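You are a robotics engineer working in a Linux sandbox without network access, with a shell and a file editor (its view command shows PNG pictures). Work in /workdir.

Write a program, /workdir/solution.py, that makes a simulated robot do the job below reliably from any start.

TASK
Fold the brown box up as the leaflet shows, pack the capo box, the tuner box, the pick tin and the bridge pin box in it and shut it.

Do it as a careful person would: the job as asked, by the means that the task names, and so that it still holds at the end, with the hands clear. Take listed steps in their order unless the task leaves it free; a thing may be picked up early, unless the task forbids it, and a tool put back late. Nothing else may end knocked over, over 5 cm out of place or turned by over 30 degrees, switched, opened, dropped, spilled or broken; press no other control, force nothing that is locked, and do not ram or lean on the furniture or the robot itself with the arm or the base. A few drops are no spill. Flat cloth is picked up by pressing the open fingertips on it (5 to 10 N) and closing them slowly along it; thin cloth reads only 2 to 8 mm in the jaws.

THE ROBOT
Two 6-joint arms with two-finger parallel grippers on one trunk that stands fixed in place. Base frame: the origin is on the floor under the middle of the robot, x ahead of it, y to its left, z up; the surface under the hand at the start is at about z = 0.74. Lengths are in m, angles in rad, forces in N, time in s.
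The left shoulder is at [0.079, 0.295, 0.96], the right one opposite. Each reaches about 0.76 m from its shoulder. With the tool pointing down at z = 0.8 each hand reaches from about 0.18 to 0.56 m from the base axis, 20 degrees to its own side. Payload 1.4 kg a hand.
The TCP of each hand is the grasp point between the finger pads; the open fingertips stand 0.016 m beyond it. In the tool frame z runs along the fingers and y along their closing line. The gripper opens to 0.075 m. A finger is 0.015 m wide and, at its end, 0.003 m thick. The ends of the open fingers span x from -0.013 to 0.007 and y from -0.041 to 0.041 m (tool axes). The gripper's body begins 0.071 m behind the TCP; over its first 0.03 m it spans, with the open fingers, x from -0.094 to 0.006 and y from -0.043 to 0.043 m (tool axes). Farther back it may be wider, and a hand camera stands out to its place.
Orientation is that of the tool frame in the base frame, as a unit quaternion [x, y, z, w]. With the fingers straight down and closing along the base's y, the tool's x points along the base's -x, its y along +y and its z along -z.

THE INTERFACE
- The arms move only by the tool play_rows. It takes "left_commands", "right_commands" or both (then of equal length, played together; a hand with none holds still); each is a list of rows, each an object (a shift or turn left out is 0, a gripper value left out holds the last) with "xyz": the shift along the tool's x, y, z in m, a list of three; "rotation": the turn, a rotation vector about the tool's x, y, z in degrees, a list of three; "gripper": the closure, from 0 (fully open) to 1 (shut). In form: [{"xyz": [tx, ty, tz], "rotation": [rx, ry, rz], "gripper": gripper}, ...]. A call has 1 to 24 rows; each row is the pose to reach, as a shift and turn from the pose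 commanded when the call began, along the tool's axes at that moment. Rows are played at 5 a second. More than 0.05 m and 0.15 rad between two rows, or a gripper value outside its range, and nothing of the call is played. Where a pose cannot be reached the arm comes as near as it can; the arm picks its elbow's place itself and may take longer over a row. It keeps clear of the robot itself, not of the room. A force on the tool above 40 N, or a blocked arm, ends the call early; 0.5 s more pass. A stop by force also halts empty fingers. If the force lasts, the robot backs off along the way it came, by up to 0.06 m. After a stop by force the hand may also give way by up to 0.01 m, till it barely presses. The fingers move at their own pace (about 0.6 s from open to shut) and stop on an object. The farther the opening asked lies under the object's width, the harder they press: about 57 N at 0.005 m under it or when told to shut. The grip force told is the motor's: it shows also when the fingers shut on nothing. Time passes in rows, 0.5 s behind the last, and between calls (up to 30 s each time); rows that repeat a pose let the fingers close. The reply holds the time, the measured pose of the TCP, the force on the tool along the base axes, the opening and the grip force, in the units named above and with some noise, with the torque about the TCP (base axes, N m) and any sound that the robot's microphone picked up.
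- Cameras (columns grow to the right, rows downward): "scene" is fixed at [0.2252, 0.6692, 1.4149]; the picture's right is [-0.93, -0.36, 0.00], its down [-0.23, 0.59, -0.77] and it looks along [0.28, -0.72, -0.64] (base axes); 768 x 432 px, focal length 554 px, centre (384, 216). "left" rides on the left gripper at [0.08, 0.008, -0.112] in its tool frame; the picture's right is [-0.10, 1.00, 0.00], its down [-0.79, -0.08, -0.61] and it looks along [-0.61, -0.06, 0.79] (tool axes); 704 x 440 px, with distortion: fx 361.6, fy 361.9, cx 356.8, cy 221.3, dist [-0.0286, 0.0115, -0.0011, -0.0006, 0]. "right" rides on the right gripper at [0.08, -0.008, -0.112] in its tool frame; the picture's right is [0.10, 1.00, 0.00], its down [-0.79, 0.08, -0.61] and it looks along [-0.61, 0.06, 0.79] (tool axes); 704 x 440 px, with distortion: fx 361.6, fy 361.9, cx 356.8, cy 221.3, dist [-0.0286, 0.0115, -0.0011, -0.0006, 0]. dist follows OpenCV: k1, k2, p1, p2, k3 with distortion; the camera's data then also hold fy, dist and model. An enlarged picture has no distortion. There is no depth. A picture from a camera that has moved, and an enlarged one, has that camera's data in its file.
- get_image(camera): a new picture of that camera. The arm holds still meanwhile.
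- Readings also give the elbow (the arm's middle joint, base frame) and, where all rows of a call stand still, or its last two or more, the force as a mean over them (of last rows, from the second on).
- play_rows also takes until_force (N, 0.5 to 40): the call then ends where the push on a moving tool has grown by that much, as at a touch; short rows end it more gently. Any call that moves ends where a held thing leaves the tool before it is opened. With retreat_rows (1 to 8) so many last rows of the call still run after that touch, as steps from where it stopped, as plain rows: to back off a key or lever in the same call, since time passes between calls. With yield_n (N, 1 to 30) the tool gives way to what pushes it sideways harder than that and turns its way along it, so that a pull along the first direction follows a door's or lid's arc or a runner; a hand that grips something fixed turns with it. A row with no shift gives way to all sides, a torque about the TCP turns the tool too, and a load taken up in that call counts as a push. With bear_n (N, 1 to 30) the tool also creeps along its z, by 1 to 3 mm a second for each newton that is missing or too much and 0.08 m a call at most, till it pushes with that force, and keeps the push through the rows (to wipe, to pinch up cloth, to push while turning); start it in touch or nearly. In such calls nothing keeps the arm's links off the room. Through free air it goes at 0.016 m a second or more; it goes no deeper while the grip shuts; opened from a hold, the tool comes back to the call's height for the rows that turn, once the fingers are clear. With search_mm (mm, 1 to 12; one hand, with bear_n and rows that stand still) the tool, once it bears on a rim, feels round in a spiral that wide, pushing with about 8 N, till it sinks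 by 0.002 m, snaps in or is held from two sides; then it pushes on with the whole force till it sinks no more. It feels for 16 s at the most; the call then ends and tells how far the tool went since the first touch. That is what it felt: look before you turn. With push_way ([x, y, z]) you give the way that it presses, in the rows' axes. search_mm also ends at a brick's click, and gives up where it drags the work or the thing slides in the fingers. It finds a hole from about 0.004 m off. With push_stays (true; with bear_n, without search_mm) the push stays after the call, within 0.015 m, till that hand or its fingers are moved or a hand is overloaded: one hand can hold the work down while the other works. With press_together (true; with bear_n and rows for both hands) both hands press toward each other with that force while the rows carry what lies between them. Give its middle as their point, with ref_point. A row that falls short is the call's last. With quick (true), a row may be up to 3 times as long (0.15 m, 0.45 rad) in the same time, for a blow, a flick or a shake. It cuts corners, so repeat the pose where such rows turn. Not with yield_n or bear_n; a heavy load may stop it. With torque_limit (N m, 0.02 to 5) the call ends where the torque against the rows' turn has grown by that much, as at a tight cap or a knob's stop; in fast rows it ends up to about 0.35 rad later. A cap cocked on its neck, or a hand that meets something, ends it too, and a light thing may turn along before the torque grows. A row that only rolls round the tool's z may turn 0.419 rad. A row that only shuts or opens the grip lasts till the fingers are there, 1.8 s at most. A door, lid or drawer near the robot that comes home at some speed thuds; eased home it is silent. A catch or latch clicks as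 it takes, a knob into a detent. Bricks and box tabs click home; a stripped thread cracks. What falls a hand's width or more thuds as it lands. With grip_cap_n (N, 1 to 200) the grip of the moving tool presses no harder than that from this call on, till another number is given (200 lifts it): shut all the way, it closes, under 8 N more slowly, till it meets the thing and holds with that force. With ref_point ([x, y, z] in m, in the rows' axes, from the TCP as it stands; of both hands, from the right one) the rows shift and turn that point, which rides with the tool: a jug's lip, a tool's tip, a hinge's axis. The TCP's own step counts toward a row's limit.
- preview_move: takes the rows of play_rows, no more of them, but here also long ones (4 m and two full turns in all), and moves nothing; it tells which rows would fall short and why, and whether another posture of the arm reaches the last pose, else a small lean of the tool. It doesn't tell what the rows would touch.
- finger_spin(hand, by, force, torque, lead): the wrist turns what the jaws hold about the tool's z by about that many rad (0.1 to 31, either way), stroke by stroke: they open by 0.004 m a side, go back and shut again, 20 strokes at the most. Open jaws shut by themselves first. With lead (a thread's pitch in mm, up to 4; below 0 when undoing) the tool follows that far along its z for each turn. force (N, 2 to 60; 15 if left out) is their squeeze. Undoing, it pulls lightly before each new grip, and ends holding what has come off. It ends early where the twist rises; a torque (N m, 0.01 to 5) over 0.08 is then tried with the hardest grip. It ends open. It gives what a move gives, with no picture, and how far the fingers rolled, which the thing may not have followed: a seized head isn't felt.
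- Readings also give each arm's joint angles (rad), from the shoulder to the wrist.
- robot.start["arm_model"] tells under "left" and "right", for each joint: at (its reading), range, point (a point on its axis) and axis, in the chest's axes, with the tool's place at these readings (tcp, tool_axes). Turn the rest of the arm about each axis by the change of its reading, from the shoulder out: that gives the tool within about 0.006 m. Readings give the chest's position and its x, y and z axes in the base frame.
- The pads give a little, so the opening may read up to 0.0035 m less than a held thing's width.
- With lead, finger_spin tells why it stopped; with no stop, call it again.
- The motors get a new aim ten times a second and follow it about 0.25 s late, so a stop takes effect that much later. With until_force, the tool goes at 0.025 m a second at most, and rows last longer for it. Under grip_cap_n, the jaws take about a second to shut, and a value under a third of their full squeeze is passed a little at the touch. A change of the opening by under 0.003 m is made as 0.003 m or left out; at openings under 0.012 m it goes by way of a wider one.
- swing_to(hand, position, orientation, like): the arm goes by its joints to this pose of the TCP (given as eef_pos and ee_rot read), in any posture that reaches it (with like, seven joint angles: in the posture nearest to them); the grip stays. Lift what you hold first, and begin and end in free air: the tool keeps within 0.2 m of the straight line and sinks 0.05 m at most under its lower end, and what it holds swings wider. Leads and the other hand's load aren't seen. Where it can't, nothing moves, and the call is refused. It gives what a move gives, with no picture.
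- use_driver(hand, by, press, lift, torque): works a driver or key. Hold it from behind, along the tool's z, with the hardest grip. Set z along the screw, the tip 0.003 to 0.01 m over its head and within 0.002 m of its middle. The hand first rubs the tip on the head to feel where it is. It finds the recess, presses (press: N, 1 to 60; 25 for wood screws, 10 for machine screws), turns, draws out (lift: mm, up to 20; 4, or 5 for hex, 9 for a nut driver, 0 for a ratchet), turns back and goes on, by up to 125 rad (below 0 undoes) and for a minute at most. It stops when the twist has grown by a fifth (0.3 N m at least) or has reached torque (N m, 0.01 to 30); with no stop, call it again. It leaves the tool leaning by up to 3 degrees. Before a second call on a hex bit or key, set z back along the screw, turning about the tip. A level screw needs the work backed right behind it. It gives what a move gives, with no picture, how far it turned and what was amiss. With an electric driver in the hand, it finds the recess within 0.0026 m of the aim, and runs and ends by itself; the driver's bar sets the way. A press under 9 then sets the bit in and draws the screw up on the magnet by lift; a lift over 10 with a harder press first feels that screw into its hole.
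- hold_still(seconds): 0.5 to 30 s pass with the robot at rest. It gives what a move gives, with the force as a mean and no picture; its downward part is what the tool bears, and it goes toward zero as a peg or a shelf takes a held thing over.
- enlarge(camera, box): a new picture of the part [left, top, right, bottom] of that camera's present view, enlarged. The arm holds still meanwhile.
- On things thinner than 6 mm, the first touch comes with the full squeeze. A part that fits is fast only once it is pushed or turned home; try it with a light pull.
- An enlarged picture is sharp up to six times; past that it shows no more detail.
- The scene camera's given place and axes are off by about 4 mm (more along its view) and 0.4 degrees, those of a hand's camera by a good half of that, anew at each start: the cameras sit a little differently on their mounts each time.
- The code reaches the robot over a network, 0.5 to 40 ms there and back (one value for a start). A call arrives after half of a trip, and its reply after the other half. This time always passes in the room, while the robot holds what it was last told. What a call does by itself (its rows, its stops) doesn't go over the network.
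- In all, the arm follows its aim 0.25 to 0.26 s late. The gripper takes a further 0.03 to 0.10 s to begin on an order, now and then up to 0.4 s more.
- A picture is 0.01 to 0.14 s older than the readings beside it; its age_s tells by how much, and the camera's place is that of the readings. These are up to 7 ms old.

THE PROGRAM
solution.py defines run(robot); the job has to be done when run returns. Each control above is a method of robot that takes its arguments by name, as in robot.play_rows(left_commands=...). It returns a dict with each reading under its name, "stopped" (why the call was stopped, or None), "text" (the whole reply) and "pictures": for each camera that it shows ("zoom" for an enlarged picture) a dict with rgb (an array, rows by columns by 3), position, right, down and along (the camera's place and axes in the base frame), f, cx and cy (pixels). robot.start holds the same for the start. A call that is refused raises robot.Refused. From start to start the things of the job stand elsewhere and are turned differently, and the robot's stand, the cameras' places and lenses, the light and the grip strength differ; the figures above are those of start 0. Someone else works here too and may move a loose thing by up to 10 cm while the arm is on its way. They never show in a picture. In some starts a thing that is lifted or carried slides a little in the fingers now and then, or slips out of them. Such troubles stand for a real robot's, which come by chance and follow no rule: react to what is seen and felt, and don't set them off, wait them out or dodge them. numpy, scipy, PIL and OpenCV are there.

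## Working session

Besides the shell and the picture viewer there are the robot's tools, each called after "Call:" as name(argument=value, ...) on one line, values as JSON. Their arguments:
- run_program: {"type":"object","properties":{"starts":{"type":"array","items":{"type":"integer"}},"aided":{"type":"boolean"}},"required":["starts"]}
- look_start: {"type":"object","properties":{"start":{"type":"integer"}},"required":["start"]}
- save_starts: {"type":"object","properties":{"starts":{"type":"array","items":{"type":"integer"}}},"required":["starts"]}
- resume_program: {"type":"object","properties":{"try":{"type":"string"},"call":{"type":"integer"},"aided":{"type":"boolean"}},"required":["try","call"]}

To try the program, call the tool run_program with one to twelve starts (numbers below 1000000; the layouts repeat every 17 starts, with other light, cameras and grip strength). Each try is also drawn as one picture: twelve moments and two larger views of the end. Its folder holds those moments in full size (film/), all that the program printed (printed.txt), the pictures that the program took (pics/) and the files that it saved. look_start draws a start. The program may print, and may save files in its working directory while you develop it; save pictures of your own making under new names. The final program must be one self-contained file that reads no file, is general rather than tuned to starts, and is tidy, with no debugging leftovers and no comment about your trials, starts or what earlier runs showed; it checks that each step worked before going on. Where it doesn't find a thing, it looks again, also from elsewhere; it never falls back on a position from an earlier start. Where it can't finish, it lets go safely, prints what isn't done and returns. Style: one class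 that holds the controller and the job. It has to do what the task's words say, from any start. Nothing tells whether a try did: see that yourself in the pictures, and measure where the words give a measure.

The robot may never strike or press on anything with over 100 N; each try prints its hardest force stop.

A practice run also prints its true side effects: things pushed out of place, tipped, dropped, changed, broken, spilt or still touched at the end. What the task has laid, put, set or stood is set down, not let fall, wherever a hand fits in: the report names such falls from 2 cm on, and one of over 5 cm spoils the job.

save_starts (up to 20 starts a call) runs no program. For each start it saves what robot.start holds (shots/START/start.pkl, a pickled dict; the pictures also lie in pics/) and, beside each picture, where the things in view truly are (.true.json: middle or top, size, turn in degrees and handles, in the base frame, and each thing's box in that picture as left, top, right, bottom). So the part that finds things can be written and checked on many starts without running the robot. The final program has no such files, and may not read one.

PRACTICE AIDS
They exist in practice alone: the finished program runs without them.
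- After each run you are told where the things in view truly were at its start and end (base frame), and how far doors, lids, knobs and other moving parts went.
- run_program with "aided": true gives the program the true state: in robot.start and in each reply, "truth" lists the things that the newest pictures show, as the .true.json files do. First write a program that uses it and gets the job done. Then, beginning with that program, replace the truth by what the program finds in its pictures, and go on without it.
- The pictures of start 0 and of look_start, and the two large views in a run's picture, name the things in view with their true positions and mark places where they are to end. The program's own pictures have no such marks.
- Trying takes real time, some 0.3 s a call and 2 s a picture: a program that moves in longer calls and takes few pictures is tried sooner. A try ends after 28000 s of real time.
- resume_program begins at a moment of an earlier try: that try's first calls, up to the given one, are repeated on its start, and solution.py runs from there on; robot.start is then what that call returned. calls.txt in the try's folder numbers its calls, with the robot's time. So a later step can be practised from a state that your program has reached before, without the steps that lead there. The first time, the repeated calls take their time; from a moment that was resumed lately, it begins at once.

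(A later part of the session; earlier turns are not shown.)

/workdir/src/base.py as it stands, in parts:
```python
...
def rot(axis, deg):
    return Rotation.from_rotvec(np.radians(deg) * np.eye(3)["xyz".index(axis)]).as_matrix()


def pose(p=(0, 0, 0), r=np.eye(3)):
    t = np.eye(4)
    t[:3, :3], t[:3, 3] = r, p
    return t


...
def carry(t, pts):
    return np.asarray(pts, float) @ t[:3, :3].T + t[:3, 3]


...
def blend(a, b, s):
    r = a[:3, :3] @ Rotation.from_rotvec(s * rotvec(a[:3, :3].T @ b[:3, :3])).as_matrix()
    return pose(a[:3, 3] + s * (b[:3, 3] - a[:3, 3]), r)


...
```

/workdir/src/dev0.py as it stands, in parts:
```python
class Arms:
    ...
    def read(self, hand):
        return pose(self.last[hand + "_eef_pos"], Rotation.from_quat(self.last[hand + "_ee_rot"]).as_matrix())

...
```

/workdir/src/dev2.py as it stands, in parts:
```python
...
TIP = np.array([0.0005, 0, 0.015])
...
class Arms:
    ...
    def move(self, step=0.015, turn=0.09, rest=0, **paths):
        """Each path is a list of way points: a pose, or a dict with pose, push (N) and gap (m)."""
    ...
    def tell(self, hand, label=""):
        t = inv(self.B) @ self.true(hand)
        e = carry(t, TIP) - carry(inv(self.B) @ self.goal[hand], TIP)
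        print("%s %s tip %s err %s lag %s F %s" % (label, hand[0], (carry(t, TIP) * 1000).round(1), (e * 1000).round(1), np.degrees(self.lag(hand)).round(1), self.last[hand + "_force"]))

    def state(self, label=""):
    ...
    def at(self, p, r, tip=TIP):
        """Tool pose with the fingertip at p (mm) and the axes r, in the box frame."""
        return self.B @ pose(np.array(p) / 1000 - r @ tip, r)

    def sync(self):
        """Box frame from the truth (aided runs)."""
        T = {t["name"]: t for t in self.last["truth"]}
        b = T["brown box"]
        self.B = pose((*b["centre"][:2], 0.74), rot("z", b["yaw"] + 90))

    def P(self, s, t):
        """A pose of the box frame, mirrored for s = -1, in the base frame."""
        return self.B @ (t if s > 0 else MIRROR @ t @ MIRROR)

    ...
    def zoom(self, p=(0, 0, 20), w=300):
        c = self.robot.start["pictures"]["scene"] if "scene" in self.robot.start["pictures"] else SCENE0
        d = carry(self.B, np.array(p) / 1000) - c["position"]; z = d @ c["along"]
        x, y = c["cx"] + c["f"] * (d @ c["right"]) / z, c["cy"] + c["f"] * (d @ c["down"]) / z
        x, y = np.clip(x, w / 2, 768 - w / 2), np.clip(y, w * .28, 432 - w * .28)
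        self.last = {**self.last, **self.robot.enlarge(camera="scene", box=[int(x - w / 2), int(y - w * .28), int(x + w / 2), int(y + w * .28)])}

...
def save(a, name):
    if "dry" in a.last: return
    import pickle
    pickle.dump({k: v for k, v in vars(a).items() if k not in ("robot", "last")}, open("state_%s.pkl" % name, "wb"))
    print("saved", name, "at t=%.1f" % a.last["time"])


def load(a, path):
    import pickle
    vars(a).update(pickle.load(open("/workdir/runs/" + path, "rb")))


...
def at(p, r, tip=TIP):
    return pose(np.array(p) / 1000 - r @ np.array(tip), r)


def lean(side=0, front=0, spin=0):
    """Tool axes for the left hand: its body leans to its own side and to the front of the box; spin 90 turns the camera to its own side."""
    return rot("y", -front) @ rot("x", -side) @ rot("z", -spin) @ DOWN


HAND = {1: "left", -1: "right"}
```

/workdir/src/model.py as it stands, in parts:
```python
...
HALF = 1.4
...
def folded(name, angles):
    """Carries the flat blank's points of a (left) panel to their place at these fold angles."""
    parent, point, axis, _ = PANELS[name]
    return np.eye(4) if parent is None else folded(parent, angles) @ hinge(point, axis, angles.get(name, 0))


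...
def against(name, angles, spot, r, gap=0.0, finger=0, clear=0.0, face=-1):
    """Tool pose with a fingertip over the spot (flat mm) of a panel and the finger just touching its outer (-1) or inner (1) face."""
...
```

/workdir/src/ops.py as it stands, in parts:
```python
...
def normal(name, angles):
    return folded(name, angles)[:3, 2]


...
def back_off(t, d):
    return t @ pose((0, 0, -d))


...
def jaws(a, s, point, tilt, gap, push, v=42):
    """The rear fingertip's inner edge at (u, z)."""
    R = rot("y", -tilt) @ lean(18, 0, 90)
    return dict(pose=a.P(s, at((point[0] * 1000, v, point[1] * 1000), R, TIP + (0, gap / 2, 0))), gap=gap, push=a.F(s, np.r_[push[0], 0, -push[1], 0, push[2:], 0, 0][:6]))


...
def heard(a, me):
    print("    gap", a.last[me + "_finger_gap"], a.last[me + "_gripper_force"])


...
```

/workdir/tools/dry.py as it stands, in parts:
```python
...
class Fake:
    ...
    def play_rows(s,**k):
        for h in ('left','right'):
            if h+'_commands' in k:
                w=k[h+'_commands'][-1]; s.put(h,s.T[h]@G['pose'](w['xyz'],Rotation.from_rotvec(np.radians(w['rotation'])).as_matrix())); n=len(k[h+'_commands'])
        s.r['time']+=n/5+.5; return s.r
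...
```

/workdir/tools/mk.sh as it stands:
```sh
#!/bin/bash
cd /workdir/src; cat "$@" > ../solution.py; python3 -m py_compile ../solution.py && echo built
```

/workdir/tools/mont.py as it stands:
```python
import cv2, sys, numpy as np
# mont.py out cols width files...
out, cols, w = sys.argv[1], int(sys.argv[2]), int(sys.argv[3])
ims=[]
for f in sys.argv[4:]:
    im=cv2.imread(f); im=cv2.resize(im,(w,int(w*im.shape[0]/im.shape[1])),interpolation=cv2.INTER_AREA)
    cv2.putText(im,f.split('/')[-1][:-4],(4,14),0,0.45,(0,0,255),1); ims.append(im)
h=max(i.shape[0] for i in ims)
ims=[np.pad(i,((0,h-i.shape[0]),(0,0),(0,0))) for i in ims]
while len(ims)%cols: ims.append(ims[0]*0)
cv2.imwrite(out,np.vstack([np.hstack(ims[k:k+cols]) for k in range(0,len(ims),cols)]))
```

Call:
resume_program(try="050_start0", call=85, aided=true)

```text
start 0: the program ran to its end; ended at 213 s after 12 calls; force stops 0; side effects: spares box inner is still touched; picture: runs/051_start0/film.png
truly, at the start (base frame, m): brown box middle [0.412, 0.05, 0.741], turned -84.0 degrees; capo box middle [0.492, 0.26, 0.749], turned -39.0 degrees; brown box inside top [0.414, 0.05, 0.743], turned -84.0 degrees; tuner box middle [0.325, -0.184, 0.749], turned -121.0 degrees; pick tin middle [0.646, 0.278, 0.748], turned -124.0 degrees; bridge pin box middle [0.654, -0.116, 0.748], turned 15.0 degrees; brown box left front ear middle [0.306, 0.148, 0.741], turned to -0.0 degrees (shut 90.0, open 0.0); brown box left side middle [0.4, 0.159, 0.741], turned to 0.0 degrees (shut 90.0, open 0.0); brown box left back ear middle [0.491, 0.169, 0.741], turned to 0.0 degrees (shut 90.0, open 0.0); brown box front wall middle [0.321, 0.04, 0.741], turned to -0.0 degrees (shut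 90.0, open 0.0); patch lead middle [0.353, -0.4, 0.743]; power lead middle [0.353, -0.488, 0.743]; brown box wall top middle [0.295, 0.037, 0.741], turned to -0.0 degrees (shut 90.0, open 0.0); brown box inner wall middle [0.27, 0.034, 0.741], turned to 0.0 degrees (shut 90.0, open 0.0); power lead middle [0.353, -0.312, 0.743]; brown box back wall middle [0.503, 0.06, 0.741], turned to -0.0 degrees (shut 90.0, open 0.0)
truly, at the end (base frame, m): brown box middle [0.418, 0.045, 0.741], turned -83.0 degrees; capo box middle [0.492, 0.26, 0.749], turned -39.0 degrees; brown box inside top [0.419, 0.045, 0.743], turned -83.0 degrees; tuner box middle [0.325, -0.184, 0.749], turned -121.0 degrees; pick tin middle [0.646, 0.278, 0.748], turned -124.0 degrees; bridge pin box middle [0.654, -0.116, 0.748], turned 15.0 degrees; brown box right front ear middle [0.359, -0.02, 0.763], turned to 89.5 degrees (shut 90.0, open 0.0); brown box wall top middle [0.35, 0.037, 0.788], turned to 68.1 degrees (shut 90.0, open 0.0); brown box front wall middle [0.348, 0.036, 0.764], turned to 87.6 degrees (shut 90.0, open 0.0); brown box inner wall middle [0.363, 0.038, 0.77], turned to 87.0 degrees (shut 90.0, open 0.0); brown box right side middle [0.428, -0.04, 0.764], turned to 91.6 degrees (shut 90.0, open 0.0); brown box left side middle [0.407, 0.131, 0.764], turned to 88.2 degrees (shut 90.0, open 0.0); brown box right back ear middle [0.491, -0.007, 0.763], turned to 87.9 degrees (shut 90.0, open 0.0); brown box left back ear middle [0.478, 0.115, 0.765], turned to 83.1 degrees (shut 90.0, open 0.0); brown box back wall middle [0.508, 0.056, 0.747], turned to 13.3 degrees (shut 90.0, open 0.0); brown box lid middle [0.592, 0.067, 0.765], turned to -1.1 degrees (shut 90.0,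 open 0.0)
truly, parts that move: brown box left front ear turns from 90 (shut) to 0 (open) degrees: -0 at the start, -0 to -0 on the way, -0 at the end; brown box left side turns from 90 (shut) to 0 (open) degrees: 0 at the start, 0 to 89.5 on the way, 88.2 at the end; brown box left back ear turns from 90 (shut) to 0 (open) degrees: 0 at the start, 0 to 83.2 on the way, 83.1 at the end; brown box front wall turns from 90 (shut) to 0 (open) degrees: -0 at the start, -0 to 90.7 on the way, 87.6 at the end; brown box wall top turns from 90 (shut) to 0 (open) degrees: -0 at the start, -0 to 71 on the way, 68.1 at the end; brown box inner wall turns from 90 (shut) to 0 (open) degrees: 0 at the start, 0 to 126.7 on the way, 87 at the end; brown box back wall turns from 90 (shut) to 0 (open) degrees: -0 at the start, -0 to 14.1 on the way, 13.3 at the end; brown box right front ear turns from 90 (shut) to 0 (open) degrees: 90.1 at the start, 89.5 to 90.1 on the way, 89.5 at the end
ready t=194 box [0.414, 0.044, 0.742] -83.0 tilt 0 bw=13 fw=88 iw=98 l=-1 lbe=83 ls=88 rbe=88 rfe=90 rs=92 wt=53
 r tip [-59.1 -41.   23. ] err [3.9 1.  3. ] lag [-0.1  1.1 -0.8  1.1 -1.1 -0.1] F [-2.0, -2.6, 0.9]
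loose t=196 box [0.418, 0.045, 0.742] -83.0 tilt 0 bw=13 fw=90 iw=118 lbe=83 ls=88 rbe=88 rfe=90 rs=92 wt=57
    gap 0.0122 2.2
 r tip [-61.2 -40.3  22.4] err [4.6 1.7 3.8] lag [-0.2  1.2 -0.6  1.  -1.1 -0.2] F [-2.2, -0.6, 1.2]
touch t=197 box [0.418, 0.045, 0.741] -83.0 tilt 0 bw=13 fw=90 iw=118 l=-1 lbe=83 ls=88 rbe=88 rfe=90 rs=92 wt=57
press 14 t=199 box [0.418, 0.045, 0.741] -83.0 tilt 0 bw=13 fw=90 iw=108 l=-1 lbe=83 ls=88 rbe=88 rfe=90 rs=92 wt=68
    gap 0.0122 1.4
 l tip [-64.3  56.9  47.5] err [-2.3  6.9 -0.5] lag [ 0.2  4.   2.5  0.2  4.8 -1.1] F [-1.7, -0.3, 15.9]
press 22 t=201 box [0.418, 0.045, 0.741] -83.0 tilt 0 bw=13 fw=90 iw=106 l=-1 lbe=83 ls=88 rbe=88 rfe=90 rs=92 wt=70
    gap 0.0122 1.8
 l tip [-65.9  55.8  46.8] err [-3.9  5.8 -1.2] lag [ 0.   5.2  3.3  1.9  7.9 -1.8] F [-0.6, 0.4, 21.9]
press 28 t=202 box [0.418, 0.045, 0.741] -83.0 tilt 0 bw=13 fw=90 iw=106 l=-1 lbe=83 ls=88 rbe=88 rfe=90 rs=92 wt=71
    gap 0.0122 1.6
 l tip [-67.8  58.8  44. ] err [-5.8  8.8 -4. ] lag [ 0.1  6.3  3.9  2.8 10.2 -2.3] F [-0.7, -0.1, 26.1]
press 33 t=203 box [0.418, 0.045, 0.741] -83.0 tilt 0 bw=13 fw=90 iw=106 l=-1 lbe=83 ls=88 rbe=88 rfe=90 rs=92 wt=71
    gap 0.0122 1.7
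 l tip [-69.4  60.3  40.7] err [-7.4 10.3 -7.3] lag [ 0.1  6.8  4.6  3.5 12.1 -2.7] F [0.7, -0.6, 28.3]
  stopped: stopped in row 3 (right hand): the held thing left the tool; the comma
pinch t=205 box [0.418, 0.045, 0.741] -83.0 tilt 0 bw=13 fw=90 iw=110 l=-1 lbe=83 ls=88 rbe=88 rfe=90 rs=92 wt=70
    gap 0.0099 8.5
pinch t=206 box [0.418, 0.045, 0.741] -83.0 tilt 0 bw=13 fw=90 iw=111 l=-1 lbe=83 ls=88 rbe=88 rfe=90 rs=92 wt=69
    gap 0.0094 30.7
open t=208 box [0.418, 0.045, 0.741] -83.0 tilt 0 bw=13 fw=88 iw=91 l=-1 lbe=83 ls=87 rbe=88 rfe=90 rs=92 wt=63
off t=213 box [0.418, 0.045, 0.741] -83.0 tilt 0 bw=13 fw=88 iw=87 l=-1 lbe=83 ls=88 rbe=88 rfe=90 rs=92 wt=68
saved a at t=213.1
```

```bash
cd /workdir; cat runs/051_start0/calls.txt | tail -14; cat > src/exp28.py <<'EOF'

def run(robot):
    np.set_printoptions(suppress=True, linewidth=150)
    a = Arms(robot)
    load(a, "051_start0/state_a.pkl"); a.sync(); s = -1; me = "right"; other = "left"
    R = lean(20, 3, 0)
    top = lambda z, F=0: dict(pose=a.P(1, at((-61, 48, z), R)), gap=0, push=(0, 0, -F))
    a.move(right=[jaws(a, s, (-0.050, 0.016), -5, 0.026, (0, 0))], left=[top(60)], rest=1); a.state("ready"); a.tell(me)
    a.last = robot.play_rows(right_commands=[{"gripper": 0.82}], grip_cap_n=10); a.gap[me] = 0.0135
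    a.move(right=[jaws(a, s, (-0.063, 0.014), -5, 0.0, (0, 0))], rest=2); a.state("loose"); heard(a, me); a.tell(me)
    a.move(left=[top(50, 5)], rest=1); a.state("touch")
    for F in (14, 22, 30):
        a.move(left=[top(48, F)], rest=1); a.state("press %d" % F); heard(a, me); a.tell(other)
    a.move(right=[dict(gap=0.04, push=(0, 0, 0))], rest=2); a.state("open")
    a.move(left=[top(48, 0), top(90)], rest=1); a.state("off")
    save(a, "a")
EOF
sh tools/mk.sh base.py model.py dev2.py ops.py exp28.py
```

```text
84 189.1 s play_rows
85 193.2 s play_rows
86 194.4 s play_rows
87 196.0 s play_rows
88 197.3 s play_rows
89 199.1 s play_rows
90 200.6 s play_rows
91 201.9 s play_rows
92 203.2 s play_rows
93 204.6 s play_rows
94 205.3 s play_rows
95 206.5 s play_rows
96 207.8 s play_rows
97 213.1 s play_rows
built
```

Call:
resume_program(try="051_start0", call=97, aided=true)

```text
start 0: the program ran to its end; ended at 229 s after 9 calls; force stops 0; side effects: none; picture: runs/052_start0/film.png
truly, at the start (base frame, m): brown box middle [0.412, 0.05, 0.741], turned -84.0 degrees; capo box middle [0.492, 0.26, 0.749], turned -39.0 degrees; brown box inside top [0.414, 0.05, 0.743], turned -84.0 degrees; tuner box middle [0.325, -0.184, 0.749], turned -121.0 degrees; pick tin middle [0.646, 0.278, 0.748], turned -124.0 degrees; bridge pin box middle [0.654, -0.116, 0.748], turned 15.0 degrees; brown box left front ear middle [0.306, 0.148, 0.741], turned to -0.0 degrees (shut 90.0, open 0.0); brown box left side middle [0.4, 0.159, 0.741], turned to 0.0 degrees (shut 90.0, open 0.0); brown box left back ear middle [0.491, 0.169, 0.741], turned to 0.0 degrees (shut 90.0, open 0.0); brown box front wall middle [0.321, 0.04, 0.741], turned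 to -0.0 degrees (shut 90.0, open 0.0); patch lead middle [0.353, -0.4, 0.743]; power lead middle [0.353, -0.488, 0.743]; brown box wall top middle [0.295, 0.037, 0.741], turned to -0.0 degrees (shut 90.0, open 0.0); brown box inner wall middle [0.27, 0.034, 0.741], turned to 0.0 degrees (shut 90.0, open 0.0); power lead middle [0.353, -0.312, 0.743]; brown box back wall middle [0.503, 0.06, 0.741], turned to -0.0 degrees (shut 90.0, open 0.0)
truly, at the end (base frame, m): brown box middle [0.421, 0.045, 0.741], turned -84.0 degrees; capo box middle [0.492, 0.26, 0.749], turned -39.0 degrees; brown box inside top [0.423, 0.045, 0.743], turned -84.0 degrees; tuner box middle [0.325, -0.184, 0.749], turned -121.0 degrees; pick tin middle [0.646, 0.278, 0.748], turned -124.0 degrees; bridge pin box middle [0.654, -0.116, 0.748], turned 15.0 degrees; brown box right front ear middle [0.361, -0.019, 0.763], turned to 89.6 degrees (shut 90.0, open 0.0); brown box inner wall middle [0.359, 0.039, 0.765], turned to 96.9 degrees (shut 90.0, open 0.0); brown box front wall middle [0.352, 0.038, 0.764], turned to 89.4 degrees (shut 90.0, open 0.0); brown box wall top middle [0.355, 0.038, 0.787], turned to 82.1 degrees (shut 90.0, open 0.0); brown box left front ear middle [0.349, 0.096, 0.765], turned to 89.6 degrees (shut 90.0, open 0.0); brown box right side middle [0.43, -0.04, 0.764], turned to 91.7 degrees (shut 90.0, open 0.0); brown box left side middle [0.412, 0.132, 0.764], turned to 89.0 degrees (shut 90.0, open 0.0); brown box right back ear middle [0.493, -0.008, 0.763], turned to 87.8 degrees (shut 90.0, open 0.0); brown box left back ear middle [0.483, 0.114, 0.764], turned to 83.0 degrees (shut 90.0, open 0.0); brown box back wall middle [0.512, 0.055, 0.747],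 turned to 13.5 degrees (shut 90.0, open 0.0)
truly, parts that move: brown box left front ear turns from 90 (shut) to 0 (open) degrees: -0 at the start, -0 to 90 on the way, 89.6 at the end; brown box left side turns from 90 (shut) to 0 (open) degrees: 0 at the start, 0 to 89 on the way, 89 at the end; brown box left back ear turns from 90 (shut) to 0 (open) degrees: 0 at the start, 0 to 83.2 on the way, 83 at the end; brown box front wall turns from 90 (shut) to 0 (open) degrees: -0 at the start, -0 to 90.5 on the way, 89.4 at the end; brown box wall top turns from 90 (shut) to 0 (open) degrees: -0 at the start, -0 to 83.5 on the way, 82.1 at the end; brown box inner wall turns from 90 (shut) to 0 (open) degrees: 0 at the start, 0 to 117.6 on the way, 96.9 at the end; brown box back wall turns from 90 (shut) to 0 (open) degrees: -0 at the start, -0 to 13.5 on the way, 13.5 at the end; brown box right front ear turns from 90 (shut) to 0 (open) degrees: 89.6 at the start, 89.5 to 90 on the way, 89.6 at the end
ready t=214 box [0.413, 0.044, 0.741] -84.0 tilt 0 bw=13 fw=88 iw=93 lbe=83 lfe=89 ls=88 rbe=88 rfe=90 rs=92 wt=64
 r tip [-66.  -41.2  21. ] err [-3.1  0.8  3.8] lag [-0.3  1.4 -1.  -0.  -0.1  0.4] F [-2.0, -2.4, 1.7]
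loose t=217 box [0.42, 0.045, 0.742] -84.0 tilt 1 bw=14 fw=90 iw=112 lbe=83 lfe=90 ls=88 rbe=88 rfe=90 rs=92 wt=68
    gap 0.0096 13.1
 r tip [-64.6 -40.5  21.4] err [-1.6  1.5  7.4] lag [-0.1  1.4 -0.2 -1.7 -0.  -0. ] F [-2.3, -1.3, 3.7]
touch t=219 box [0.421, 0.045, 0.741] -84.0 tilt 0 bw=14 fw=90 iw=112 lbe=83 lfe=90 ls=88 rbe=88 rfe=90 rs=92 wt=68
press 14 t=220 box [0.421, 0.045, 0.741] -84.0 tilt 0 bw=14 fw=90 iw=110 lbe=83 lfe=90 ls=88 rbe=88 rfe=90 rs=92 wt=70
    gap 0.0099 14.6
 l tip [-67.6  52.2  46.7] err [-6.6  4.2 -1.3] lag [-0.2  3.6  2.1 -0.1  4.8 -1.1] F [-0.4, 0.8, 19.1]
  >> heard: click, click
press 22 t=222 box [0.421, 0.045, 0.741] -84.0 tilt 0 bw=14 fw=90 iw=101 lbe=83 lfe=90 ls=89 rbe=88 rfe=90 rs=92 wt=79
    gap 0.0101 12.0
 l tip [-66.7  56.5  43.5] err [-5.7  8.5 -4.5] lag [ 0.1  4.9  2.8  1.9  7.9 -1.7] F [-0.3, -0.4, 22.8]
press 30 t=223 box [0.421, 0.045, 0.741] -84.0 tilt 0 bw=14 fw=90 iw=101 lbe=83 lfe=90 ls=89 rbe=88 rfe=90 rs=92 wt=80
    gap 0.0101 12.2
 l tip [-70.   57.8  39.1] err [-9.   9.8 -8.9] lag [ 0.   6.1  3.9  3.  11.  -2.4] F [-0.5, -0.2, 28.4]
open t=225 box [0.421, 0.045, 0.741] -84.0 tilt 0 bw=14 fw=90 iw=97 lbe=83 lfe=90 ls=89 rbe=88 rfe=90 rs=92 wt=84
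off t=229 box [0.421, 0.045, 0.741] -84.0 tilt 0 bw=14 fw=89 iw=97 lbe=83 lfe=90 ls=89 rbe=88 rfe=90 rs=92 wt=82
saved a at t=229.1
```

```bash
cd /workdir; tail -3 runs/052_start0/calls.txt; cat >> src/ops.py <<'EOF'


def wing_over(a, s, front=22, u=178):
    me, other = HAND[s], HAND[-s]
    hold = lambda z, F=0: dict(pose=a.P(-s, at((u - 5, 22, z + 1), lean(31, front, 0))), gap=0, push=(0, 0, -F))
    def on(x, F=0, clear=0):
        R, g = lean(np.interp(x, (15, 90, 140, 160), (52, 35, 30, 22)), front), np.interp(x, (30, 70), (0.024, 0.013))
        t = against("wing", {"wing": x}, (u, 107), R, g, 1, clear)
        t[2, 3] += max(0, 0.006 - carry(t, TIP + (0, g / 2, 0))[2])
        return dict(pose=a.P(s, t), push=a.F(s, F * normal("wing", {"wing": x})), gap=g)
    R, tip = lean(52, front), TIP + (0, 0.013, 0)
    a.move(**{other: [hold(110), hold(45)], me: [dict(pose=a.P(s, at((u, 145, 100), R, tip)), gap=0.03), a.P(s, at((u, 135, 12), R, tip))]}, turn=0.14, step=0.025)
    a.move(**{me: [dict(pose=a.P(s, at((u, 112, 8), R, tip)), gap=0.024)]}, step=0.012); a.state("under")
    a.move(**{other: [hold(3), hold(3, 20)], me: [on(20, 2), on(26, 4)]}, step=0.008); a.state("held")
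    a.move(**{me: [on(x, 6) for x in range(34, 91, 8)]}, rest=1); a.state("90"); a.tell(me)
    a.move(**{me: [on(x, np.interp(x, (90, 130, 150), (6, 8, 11))) for x in np.linspace(100, 150, 5)]}, rest=1); a.state("150"); a.tell(me)
    a.move(**{me: [on(170, 15)]}, rest=1); a.state("170"); a.tell(me)
    a.move(**{me: [on(x, max(0, x - 100) / 10) for x in (150, 130, 115, 100, 88)] + [pose(a.F(s, (0, 0.015, 0.04))) @ on(85)["pose"]]}); a.state("off")
    a.move(**{other: [hold(3), hold(80)]}); a.state("free")
EOF
cat > src/exp29.py <<'EOF'

def run(robot):
    np.set_printoptions(suppress=True, linewidth=150)
    a = Arms(robot)
    load(a, "052_start0/state_a.pkl"); a.sync()
    a.move(right=[pose((0, 0, 0.08)) @ a.goal["right"]], step=0.025)
    wing_over(a, 1); a.zoom((150, 0, 30), 300); a.sync()
    wing_over(a, -1)
    save(a, "a"); a.zoom((150, 0, 30), 300)
EOF
sh tools/mk.sh base.py model.py dev2.py ops.py exp29.py; python tools/dryall.py 0 2 6
```

```text
104 223.4 s play_rows
105 224.7 s play_rows
106 229.1 s play_rows
built
                  0    2    6 |    0    2    6
under            -0   -0   -0 |  -14   23   -1 |   76   40   83  t=7
held            102  102  102 |   -8   30    5 |  178  161  173  t=10
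90               85   84   84 |   31   64    7 |  251  184  257  t=13
150              59   58   58 |   27   56    9 |  227  161  226  t=15
170              53   52   52 |   25   52    7 |  211  145  212  t=16
off              54   53   53 |   25   53    8 |  226  159  229  t=20
free            100   98   98 |  -11   27   31 |  190  174  188  t=23
under           105  105  105 |   -7   24    2 |  241  181  218  t=28
held            102  102  102 |   -2   30    8 |  194  126  201  t=31
90               84   84   84 |   -2   32   44 |  274  216  228  t=34
150              58   58   58 |   -6   31   36 |  216  187  206  t=36
170              54   52   52 |   -9   29   33 |  183  174  190  t=37
off              55   53   53 |   -8   30   34 |  204  188  205  t=41
free             98   98   98 |   22   50    5 |  210  141  214  t=44
```

```bash
cd /workdir; sed -i 's/def wing_over(a, s, front=22, u=178)/def wing_over(a, s, front=28, u=172)/' src/ops.py; sed -i 's/a.move(right=\[pose((0, 0, 0.08)) @ a.goal\["right"\]\], step=0.025)/a.move(right=[pose((0, -0.03, 0.08)) @ a.goal["right"]], left=[pose((0, 0.05, 0.02)) @ a.goal["left"]], step=0.025)/' src/exp29.py; sed -i 's/hold(110), hold(45)/hold(90), hold(45)/' src/ops.py
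sh tools/mk.sh base.py model.py dev2.py ops.py exp29.py; python tools/dryall.py 0 2 6
```

```text
built
                  0    2    6 |    0    2    6
under            31   31   31 |    2   40   13 |   59   47   62  t=6
held            102  102  102 |    6   44   18 |  199  137  149  t=10
90               84   84   84 |   44   77   21 |  236  171  241  t=12
150              58   58   58 |   42   69   24 |  206  141  208  t=14
170              52   52   52 |   40   66   23 |  188  123  188  t=16
off              53   53   53 |   40   67   23 |  204  138  207  t=19
free             98   98   98 |    3   41   44 |  214  151  165  t=23
under           105  105  105 |    7   38   18 |  236  167  205  t=26
held            102  102  102 |   11   43   22 |  170  103  175  t=30
90               84   84   84 |   12   45   58 |  265  200  215  t=32
150              58   58   58 |    8   46   50 |  227  167  186  t=34
170              52   52   52 |    6   44   47 |  211  150  167  t=36
off              53   53   53 |    6   45   47 |  230  166  184  t=39
free             98   98   98 |   36   63   19 |  187  119  190  t=43
```

Call:
resume_program(try="052_start0", call=106, aided=true)

```text
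start 0: the program ran to its end; ended at 240 s after 4 calls; force stops 0; side effects: spares box lid is still touched; picture: runs/053_start0/film.png
truly, at the start (base frame, m): brown box middle [0.412, 0.05, 0.741], turned -84.0 degrees; capo box middle [0.492, 0.26, 0.749], turned -39.0 degrees; brown box inside top [0.414, 0.05, 0.743], turned -84.0 degrees; tuner box middle [0.325, -0.184, 0.749], turned -121.0 degrees; pick tin middle [0.646, 0.278, 0.748], turned -124.0 degrees; bridge pin box middle [0.654, -0.116, 0.748], turned 15.0 degrees; brown box left front ear middle [0.306, 0.148, 0.741], turned to -0.0 degrees (shut 90.0, open 0.0); brown box left side middle [0.4, 0.159, 0.741], turned to 0.0 degrees (shut 90.0, open 0.0); brown box left back ear middle [0.491, 0.169, 0.741], turned to 0.0 degrees (shut 90.0, open 0.0); brown box front wall middle [0.321, 0.04, 0.741], turned to -0.0 degrees (shut 90.0, open 0.0); patch lead middle [0.353, -0.4, 0.743]; power lead middle [0.353, -0.488, 0.743]; brown box wall top middle [0.295, 0.037, 0.741], turned to -0.0 degrees (shut 90.0, open 0.0); brown box inner wall middle [0.27, 0.034, 0.741], turned to 0.0 degrees (shut 90.0, open 0.0); power lead middle [0.353, -0.312, 0.743]; brown box back wall middle [0.503, 0.06, 0.741], turned to -0.0 degrees (shut 90.0, open 0.0)
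truly, at the end (base frame, m): brown box middle [0.421, 0.043, 0.756], turned -86.0 degrees; capo box middle [0.492, 0.26, 0.749], turned -39.0 degrees; brown box inside top [0.423, 0.044, 0.757], turned -86.0 degrees; tuner box middle [0.325, -0.184, 0.749], turned -121.0 degrees; pick tin middle [0.646, 0.278, 0.748], turned -124.0 degrees; bridge pin box middle [0.654, -0.116, 0.748], turned 15.0 degrees; brown box lid middle [0.597, 0.056, 0.741], turned to 0.0 degrees (shut 90.0, open 0.0); brown box left lid wing middle [0.593, 0.154, 0.742], turned to 1.0 degrees (shut 90.0, open 0.0); brown box back wall middle [0.511, 0.05, 0.741], turned to 12.3 degrees (shut 90.0, open 0.0); brown box right lid wing middle [0.607, -0.043, 0.742], turned to 1.5 degrees (shut 90.0, open 0.0); brown box right back ear middle [0.495, -0.012, 0.763], turned to 87.8 degrees (shut 90.0, open 0.0); brown box left back ear middle [0.489, 0.11, 0.764], turned to 83.0 degrees (shut 90.0, open 0.0); brown box lid flap middle [0.679, 0.061, 0.742], turned to 1.2 degrees (shut 90.0, open 0.0); brown box left side middle [0.42, 0.13, 0.778], turned to 89.0 degrees (shut 90.0, open 0.0); brown box right side middle [0.432, -0.042, 0.778], turned to 91.7 degrees (shut 90.0, open 0.0); brown box inner wall middle [0.366, 0.04, 0.793], turned to 96.9 degrees (shut 90.0, open 0.0)
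truly, parts that move: brown box left front ear turns from 90 (shut) to 0 (open) degrees: -0 at the start, -0 to 90 on the way, 89.6 at the end; brown box left side turns from 90 (shut) to 0 (open) degrees: 0 at the start, 0 to 89 on the way, 89 at the end; brown box left back ear turns from 90 (shut) to 0 (open) degrees: 0 at the start, 0 to 83.1 on the way, 83 at the end; brown box front wall turns from 90 (shut) to 0 (open) degrees: -0 at the start, -0 to 90.5 on the way, 89.4 at the end; brown box wall top turns from 90 (shut) to 0 (open) degrees: -0 at the start, -0 to 83.5 on the way, 82.1 at the end; brown box inner wall turns from 90 (shut) to 0 (open) degrees: 0 at the start, 0 to 112.2 on the way, 96.9 at the end; brown box back wall turns from 90 (shut) to 0 (open) degrees: -0 at the start, -0 to 13.5 on the way, 12.3 at the end; brown box right front ear turns from 90 (shut) to 0 (open) degrees: 89.5 at the start, 89.5 to 90 on the way, 89.6 at the end
under t=235 box [0.42, 0.044, 0.743] -85.0 tilt 1 bw=13 lbe=83 lf=1 ls=89 rbe=88 rlw=1 rs=92
  stopped: stopped in row 16 (right hand): the arm was blocked (hand on something
```

```bash
cd /workdir; ls runs/053_start0/film; python tools/mont.py tmp/m.png 2 1400 $(ls runs/053_start0/film/* | tail -4)
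```

```text
00_208s.png
01_208s.png
02_220s.png
03_220s.png
04_220s.png
05_220s.png
06_234s.png
07_234s.png
08_234s.png
09_234s.png
10_240s.png
11_240s.png
```

View /workdir/tmp/m.png

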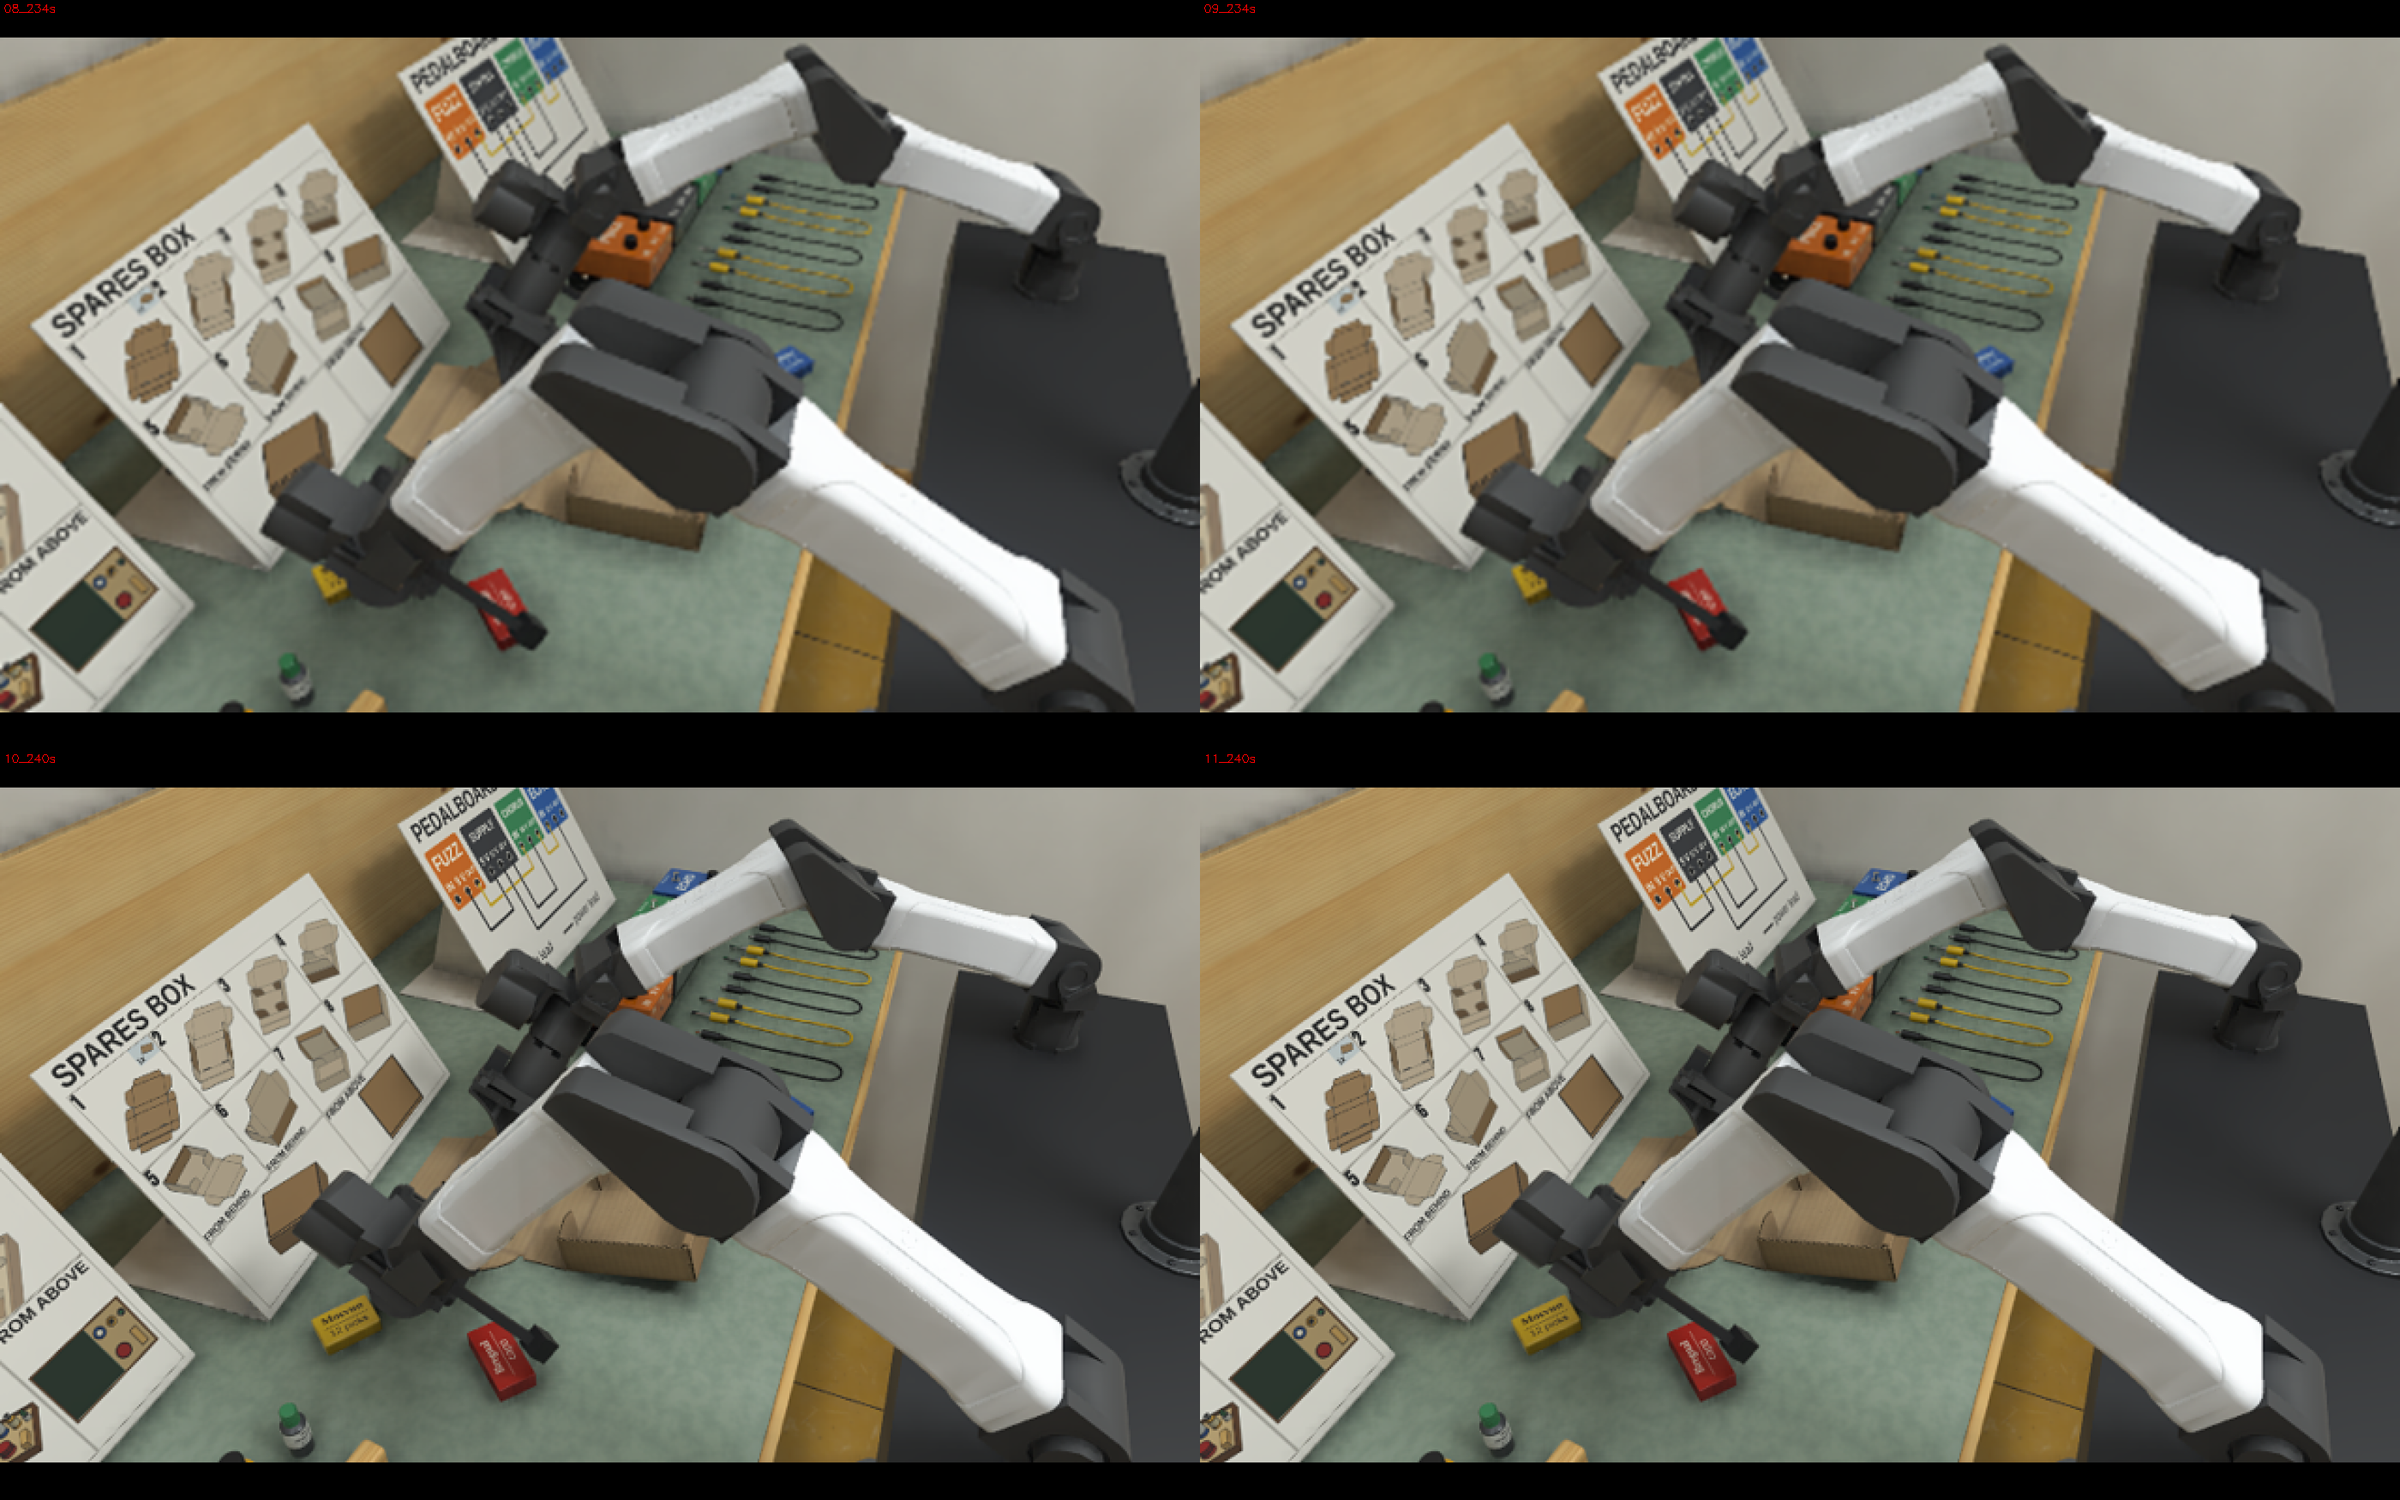

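```bash
cd /workdir; cat tools/mont.py | head -20; python - <<'EOF'
from PIL import Image
im=Image.open('/workdir/runs/053_start0/film.png'); print(im.size)
w,h=im.size
im.crop((0,int(h*.55),w,h)).resize((1200,int(1200*.45*h/w))).save('/workdir/tmp/m.png')
EOF
cat runs/053_start0/printed.txt
```

```text
import cv2, sys, numpy as np
# mont.py out cols width files...
out, cols, w = sys.argv[1], int(sys.argv[2]), int(sys.argv[3])
ims=[]
for f in sys.argv[4:]:
    im=cv2.imread(f); im=cv2.resize(im,(w,int(w*im.shape[0]/im.shape[1])),interpolation=cv2.INTER_AREA)
    cv2.putText(im,f.split('/')[-1][:-4],(4,14),0,0.45,(0,0,255),1); ims.append(im)
h=max(i.shape[0] for i in ims)
ims=[np.pad(i,((0,h-i.shape[0]),(0,0),(0,0))) for i in ims]
while len(ims)%cols: ims.append(ims[0]*0)
cv2.imwrite(out,np.vstack([np.hstack(ims[k:k+cols]) for k in range(0,len(ims),cols)]))
(1280, 1000)
under t=235 box [0.42, 0.044, 0.743] -85.0 tilt 1 bw=13 lbe=83 lf=1 ls=89 rbe=88 rlw=1 rs=92
  stopped: stopped in row 16 (right hand): the arm was blocked (hand on something
```

View /workdir/tmp/m.png

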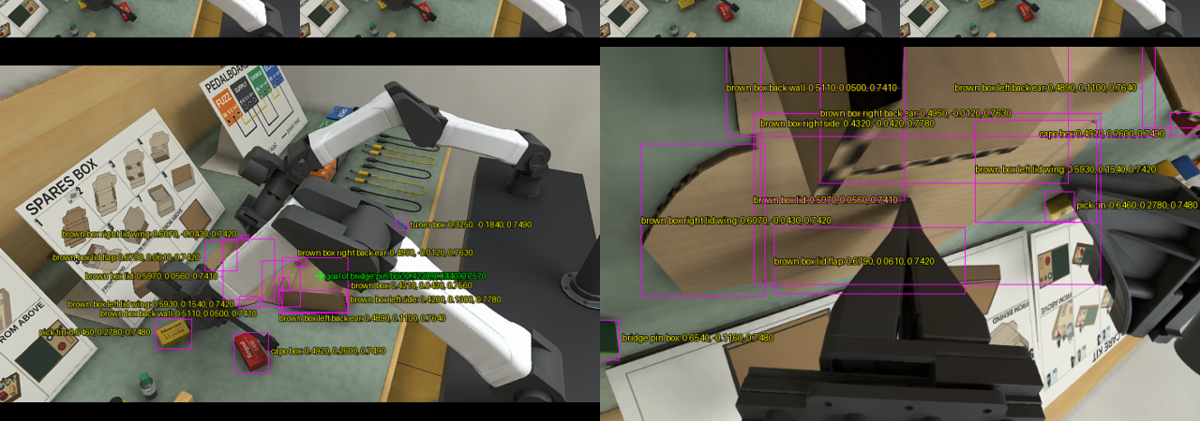

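```bash
cd /workdir; python - <<'EOF'
s=open('src/ops.py').read()
s=s[:s.index("def wing_over")]
s+='''def front_grip(v=60, side=30):
    return at((-65.7, v, 22), lean(side, -2, 90))


def take_front(a, s, v=60, side=30, F=8):
    me = HAND[s]
    g = a.P(s, front_grip(v, side))
    a.move(**{me: [dict(pose=back_off(g, 0.06), gap=0.04, push=(0, 0, 0)), g]}, turn=0.14, step=0.025)
    a.move(**{me: [dict(gap=0), {}, dict(push=(0, 0, -F))]}, rest=2); a.state("front held")


def wing_grip(b, l, w, spot=(188, 104), side=42, off=0):
    return folded("wing", {"back": b, "lid": l, "wing": w}) @ at((*spot, HALF + off), rot("y", 90) @ lean(side, 0, 90))


def lid_up(a, s, front=18):
    me, other = HAND[s], HAND[-s]
    def under(b, F=0, v=100, clear=0):
        k = np.clip((b - 15) / 70, 0, 1)
        R = blend(pose(r=lean(52, front)), pose(r=lean(42, 0, 90)), k)[:3, :3]
        t = against("wing", {"back": b}, (165 + 23 * k, v), R, 0.032, 1, clear)
        return dict(pose=a.P(s, t), gap=0.032, push=a.F(s, F * normal("wing", {"back": b})))
    start = under(15)
    out = pose(a.F(s, (0, 0.04, 0))) @ start["pose"]
    a.move(**{me: [{**start, "pose": pose((0, 0, 0.09)) @ out}, out]}, turn=0.14, step=0.025); a.tell(me)
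    a.move(**{me: [start]}, step=0.012, rest=1); a.state("under"); a.tell(me)
    a.move(**{me: [under(b, 1.5) for b in (22, 30, 45, 60, 75, 88)]}, turn=0.14, rest=1); a.state("raised"); a.tell(me)
    clamp = lambda b, l, *push: dict(pose=a.P(s, wing_grip(b, l, 0, (188, 66))), push=a.F(s, push))
    a.move(**{me: [dict(pose=a.P(s, wing_grip(86, 0, 0, (188, 66), off=13))), dict(clamp(88, 0, -1.5, 0, 0), gap=0)]}, rest=2); a.state("clamped"); heard(a, me)
    a.move(**{me: [clamp(89, 6, -2.5, 0, 0)]}, rest=1); a.state("b 90")
    a.move(**{me: [clamp(b, l, -1, 0, -1, 0, -0.1, 0) for b, l in ((80, 25), (65, 50), (52, 72), (45, 88))]}, rest=1); a.state("creased"); a.tell(me)
    return clamp
'''
open('src/ops.py','w').write(s)
EOF
cat > src/exp29.py <<'EOF'

def run(robot):
    np.set_printoptions(suppress=True, linewidth=150)
    a = Arms(robot)
    load(a, "052_start0/state_a.pkl"); a.sync()
    a.move(right=[pose((0, -0.08, 0.08)) @ a.goal["right"]], left=[pose((0, 0.05, 0.02)) @ a.goal["left"]], step=0.025)
    take_front(a, 1)
    old = a.B; a.B = pose((0.385, 0.02, 0.74))
    a.move(left=[dict(push=(0, 0, -1)), a.P(1, front_grip()), dict(push=(0, 0, -8))], rest=1); a.state("moved"); a.sync()
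    clamp = lid_up(a, -1)
    a.move(right=[clamp(45, 45, 0, 0, 0)], rest=1); a.state("upright")
    save(a, "a")
    a.move(right=[dict(gap=0.07)], rest=3); a.state("open")
    a.move(right=[dict(gap=0), {}, clamp(45, 88, -1, 0, -1, 0, -0.1, 0)], rest=1); a.state("again")
    a.last = robot.hold_still(seconds=25); a.state("held")
    a.move(right=[clamp(45, 50, 0, 0, 0), dict(gap=0.07)], rest=3); a.state("open")
EOF
sh tools/mk.sh base.py model.py dev2.py ops.py exp29.py; grep -n "def \|class " tools/dry.py; sed -i 's/^    def enlarge/    def hold_still(self,**k): return self.r\n    def enlarge/' tools/dry.py;  python tools/dryall.py 0
```

```text
built
5:class Fake:
7:    def __init__(s,box):
11:    def put(s,h,t):
13:    def play_rows(s,**k):
18:    def swing_to(s,hand,position,orientation,like=None):
20:    def __getattr__(s,n): return lambda **k: s.r
23:def state(a,label=''):
28:def load(a,p):
                  0 |    0
front held       36 |   56 |   56  t=7
moved            57 |   81 |   95  t=10
under            62 |   -6 |  174  t=16
raised           96 |   -7 |  237  t=21
clamped          73 |   16 |  270  t=23
b 90             71 |   25 |  253  t=24
creased          42 |   45 |  165  t=26
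upright          54 |    8 |  186  t=29
open             77 |    8 |  294  t=30
again            42 |    8 |  166  t=34
open             54 |   21 |  185  t=37
```

Call:
resume_program(try="052_start0", call=106, aided=true)

```text
start 0: the program ran to its end; ended at 235 s after 3 calls; force stops 1, the hardest at 40 N; side effects: spares box front is still touched; spares box roll is still touched; picture: runs/054_start0/film.png
truly, at the start (base frame, m): brown box middle [0.412, 0.05, 0.741], turned -84.0 degrees; capo box middle [0.492, 0.26, 0.749], turned -39.0 degrees; brown box inside top [0.414, 0.05, 0.743], turned -84.0 degrees; tuner box middle [0.325, -0.184, 0.749], turned -121.0 degrees; pick tin middle [0.646, 0.278, 0.748], turned -124.0 degrees; bridge pin box middle [0.654, -0.116, 0.748], turned 15.0 degrees; brown box left front ear middle [0.306, 0.148, 0.741], turned to -0.0 degrees (shut 90.0, open 0.0); brown box left side middle [0.4, 0.159, 0.741], turned to 0.0 degrees (shut 90.0, open 0.0); brown box left back ear middle [0.491, 0.169, 0.741], turned to 0.0 degrees (shut 90.0, open 0.0); brown box front wall middle [0.321, 0.04, 0.741], turned to -0.0 degrees (shut 90.0, open 0.0); patch lead middle [0.353, -0.4, 0.743]; power lead middle [0.353, -0.488, 0.743]; brown box wall top middle [0.295, 0.037, 0.741], turned to -0.0 degrees (shut 90.0, open 0.0); brown box inner wall middle [0.27, 0.034, 0.741], turned to 0.0 degrees (shut 90.0, open 0.0); power lead middle [0.353, -0.312, 0.743]; brown box back wall middle [0.503, 0.06, 0.741], turned to -0.0 degrees (shut 90.0, open 0.0)
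truly, at the end (base frame, m): brown box middle [0.429, 0.032, 0.741], turned -85.0 degrees; capo box middle [0.492, 0.26, 0.749], turned -39.0 degrees; brown box inside top [0.431, 0.032, 0.743], turned -85.0 degrees; tuner box middle [0.325, -0.184, 0.749], turned -121.0 degrees; pick tin middle [0.646, 0.278, 0.748], turned -124.0 degrees; bridge pin box middle [0.654, -0.116, 0.748], turned 15.0 degrees; brown box left side middle [0.421, 0.118, 0.764], turned to 91.4 degrees (shut 90.0, open 0.0); brown box wall top middle [0.363, 0.026, 0.787], turned to 81.6 degrees (shut 90.0, open 0.0); brown box inner wall middle [0.367, 0.027, 0.765], turned to 97.4 degrees (shut 90.0, open 0.0); brown box front wall middle [0.36, 0.026, 0.764], turned to 89.8 degrees (shut 90.0, open 0.0); brown box right side middle [0.437, -0.053, 0.764], turned to 91.6 degrees (shut 90.0, open 0.0); brown box left back ear middle [0.492, 0.099, 0.763], turned to 83.0 degrees (shut 90.0, open 0.0); brown box right back ear middle [0.501, -0.022, 0.763], turned to 87.8 degrees (shut 90.0, open 0.0); brown box back wall middle [0.52, 0.04, 0.745], turned to 10.0 degrees (shut 90.0, open 0.0); power lead middle [0.353, -0.312, 0.743]; power plug middle [0.46, -0.291, 0.746], turned -90.0 degrees
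truly, parts that move: brown box left front ear turns from 90 (shut) to 0 (open) degrees: -0 at the start, -0 to -0 on the way, -0 at the end; brown box left side turns from 90 (shut) to 0 (open) degrees: 0 at the start, 0 to 91.7 on the way, 91.4 at the end; brown box left back ear turns from 90 (shut) to 0 (open) degrees: 0 at the start, 0 to 83 on the way, 83 at the end; brown box front wall turns from 90 (shut) to 0 (open) degrees: -0 at the start, -0 to 89.8 on the way, 89.8 at the end; brown box wall top turns from 90 (shut) to 0 (open) degrees: -0 at the start, -0 to 82.1 on the way, 81.6 at the end; brown box inner wall turns from 90 (shut) to 0 (open) degrees: 0 at the start, 0 to 97.4 on the way, 97.4 at the end; brown box back wall turns from 90 (shut) to 0 (open) degrees: -0 at the start, -0 to 13.5 on the way, 10 at the end; brown box right side turns from 90 (shut) to 0 (open) degrees: 91.7 at the start, 91.6 to 91.7 on the way, 91.6 at the end
  stopped: stopped in row 3 (left hand): the force on the tool passed its limit a
```

```bash
cd /workdir; tail -4 runs/054_start0/calls.txt; cat > tools/end.py <<'EOF'
# end.py run : the two large end views
import sys,glob
from PIL import Image
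im=Image.open(glob.glob('/workdir/runs/%s*/film.png'%sys.argv[1])[0]); w,h=im.size
im.crop((0,600,w,h)).save('/workdir/tmp/m.png')
EOF
python tools/end.py 054
```

```text
106 229.1 s play_rows
107 230.6 s play_rows
108 234.4 s play_rows
109 235.4 s play_rows
```

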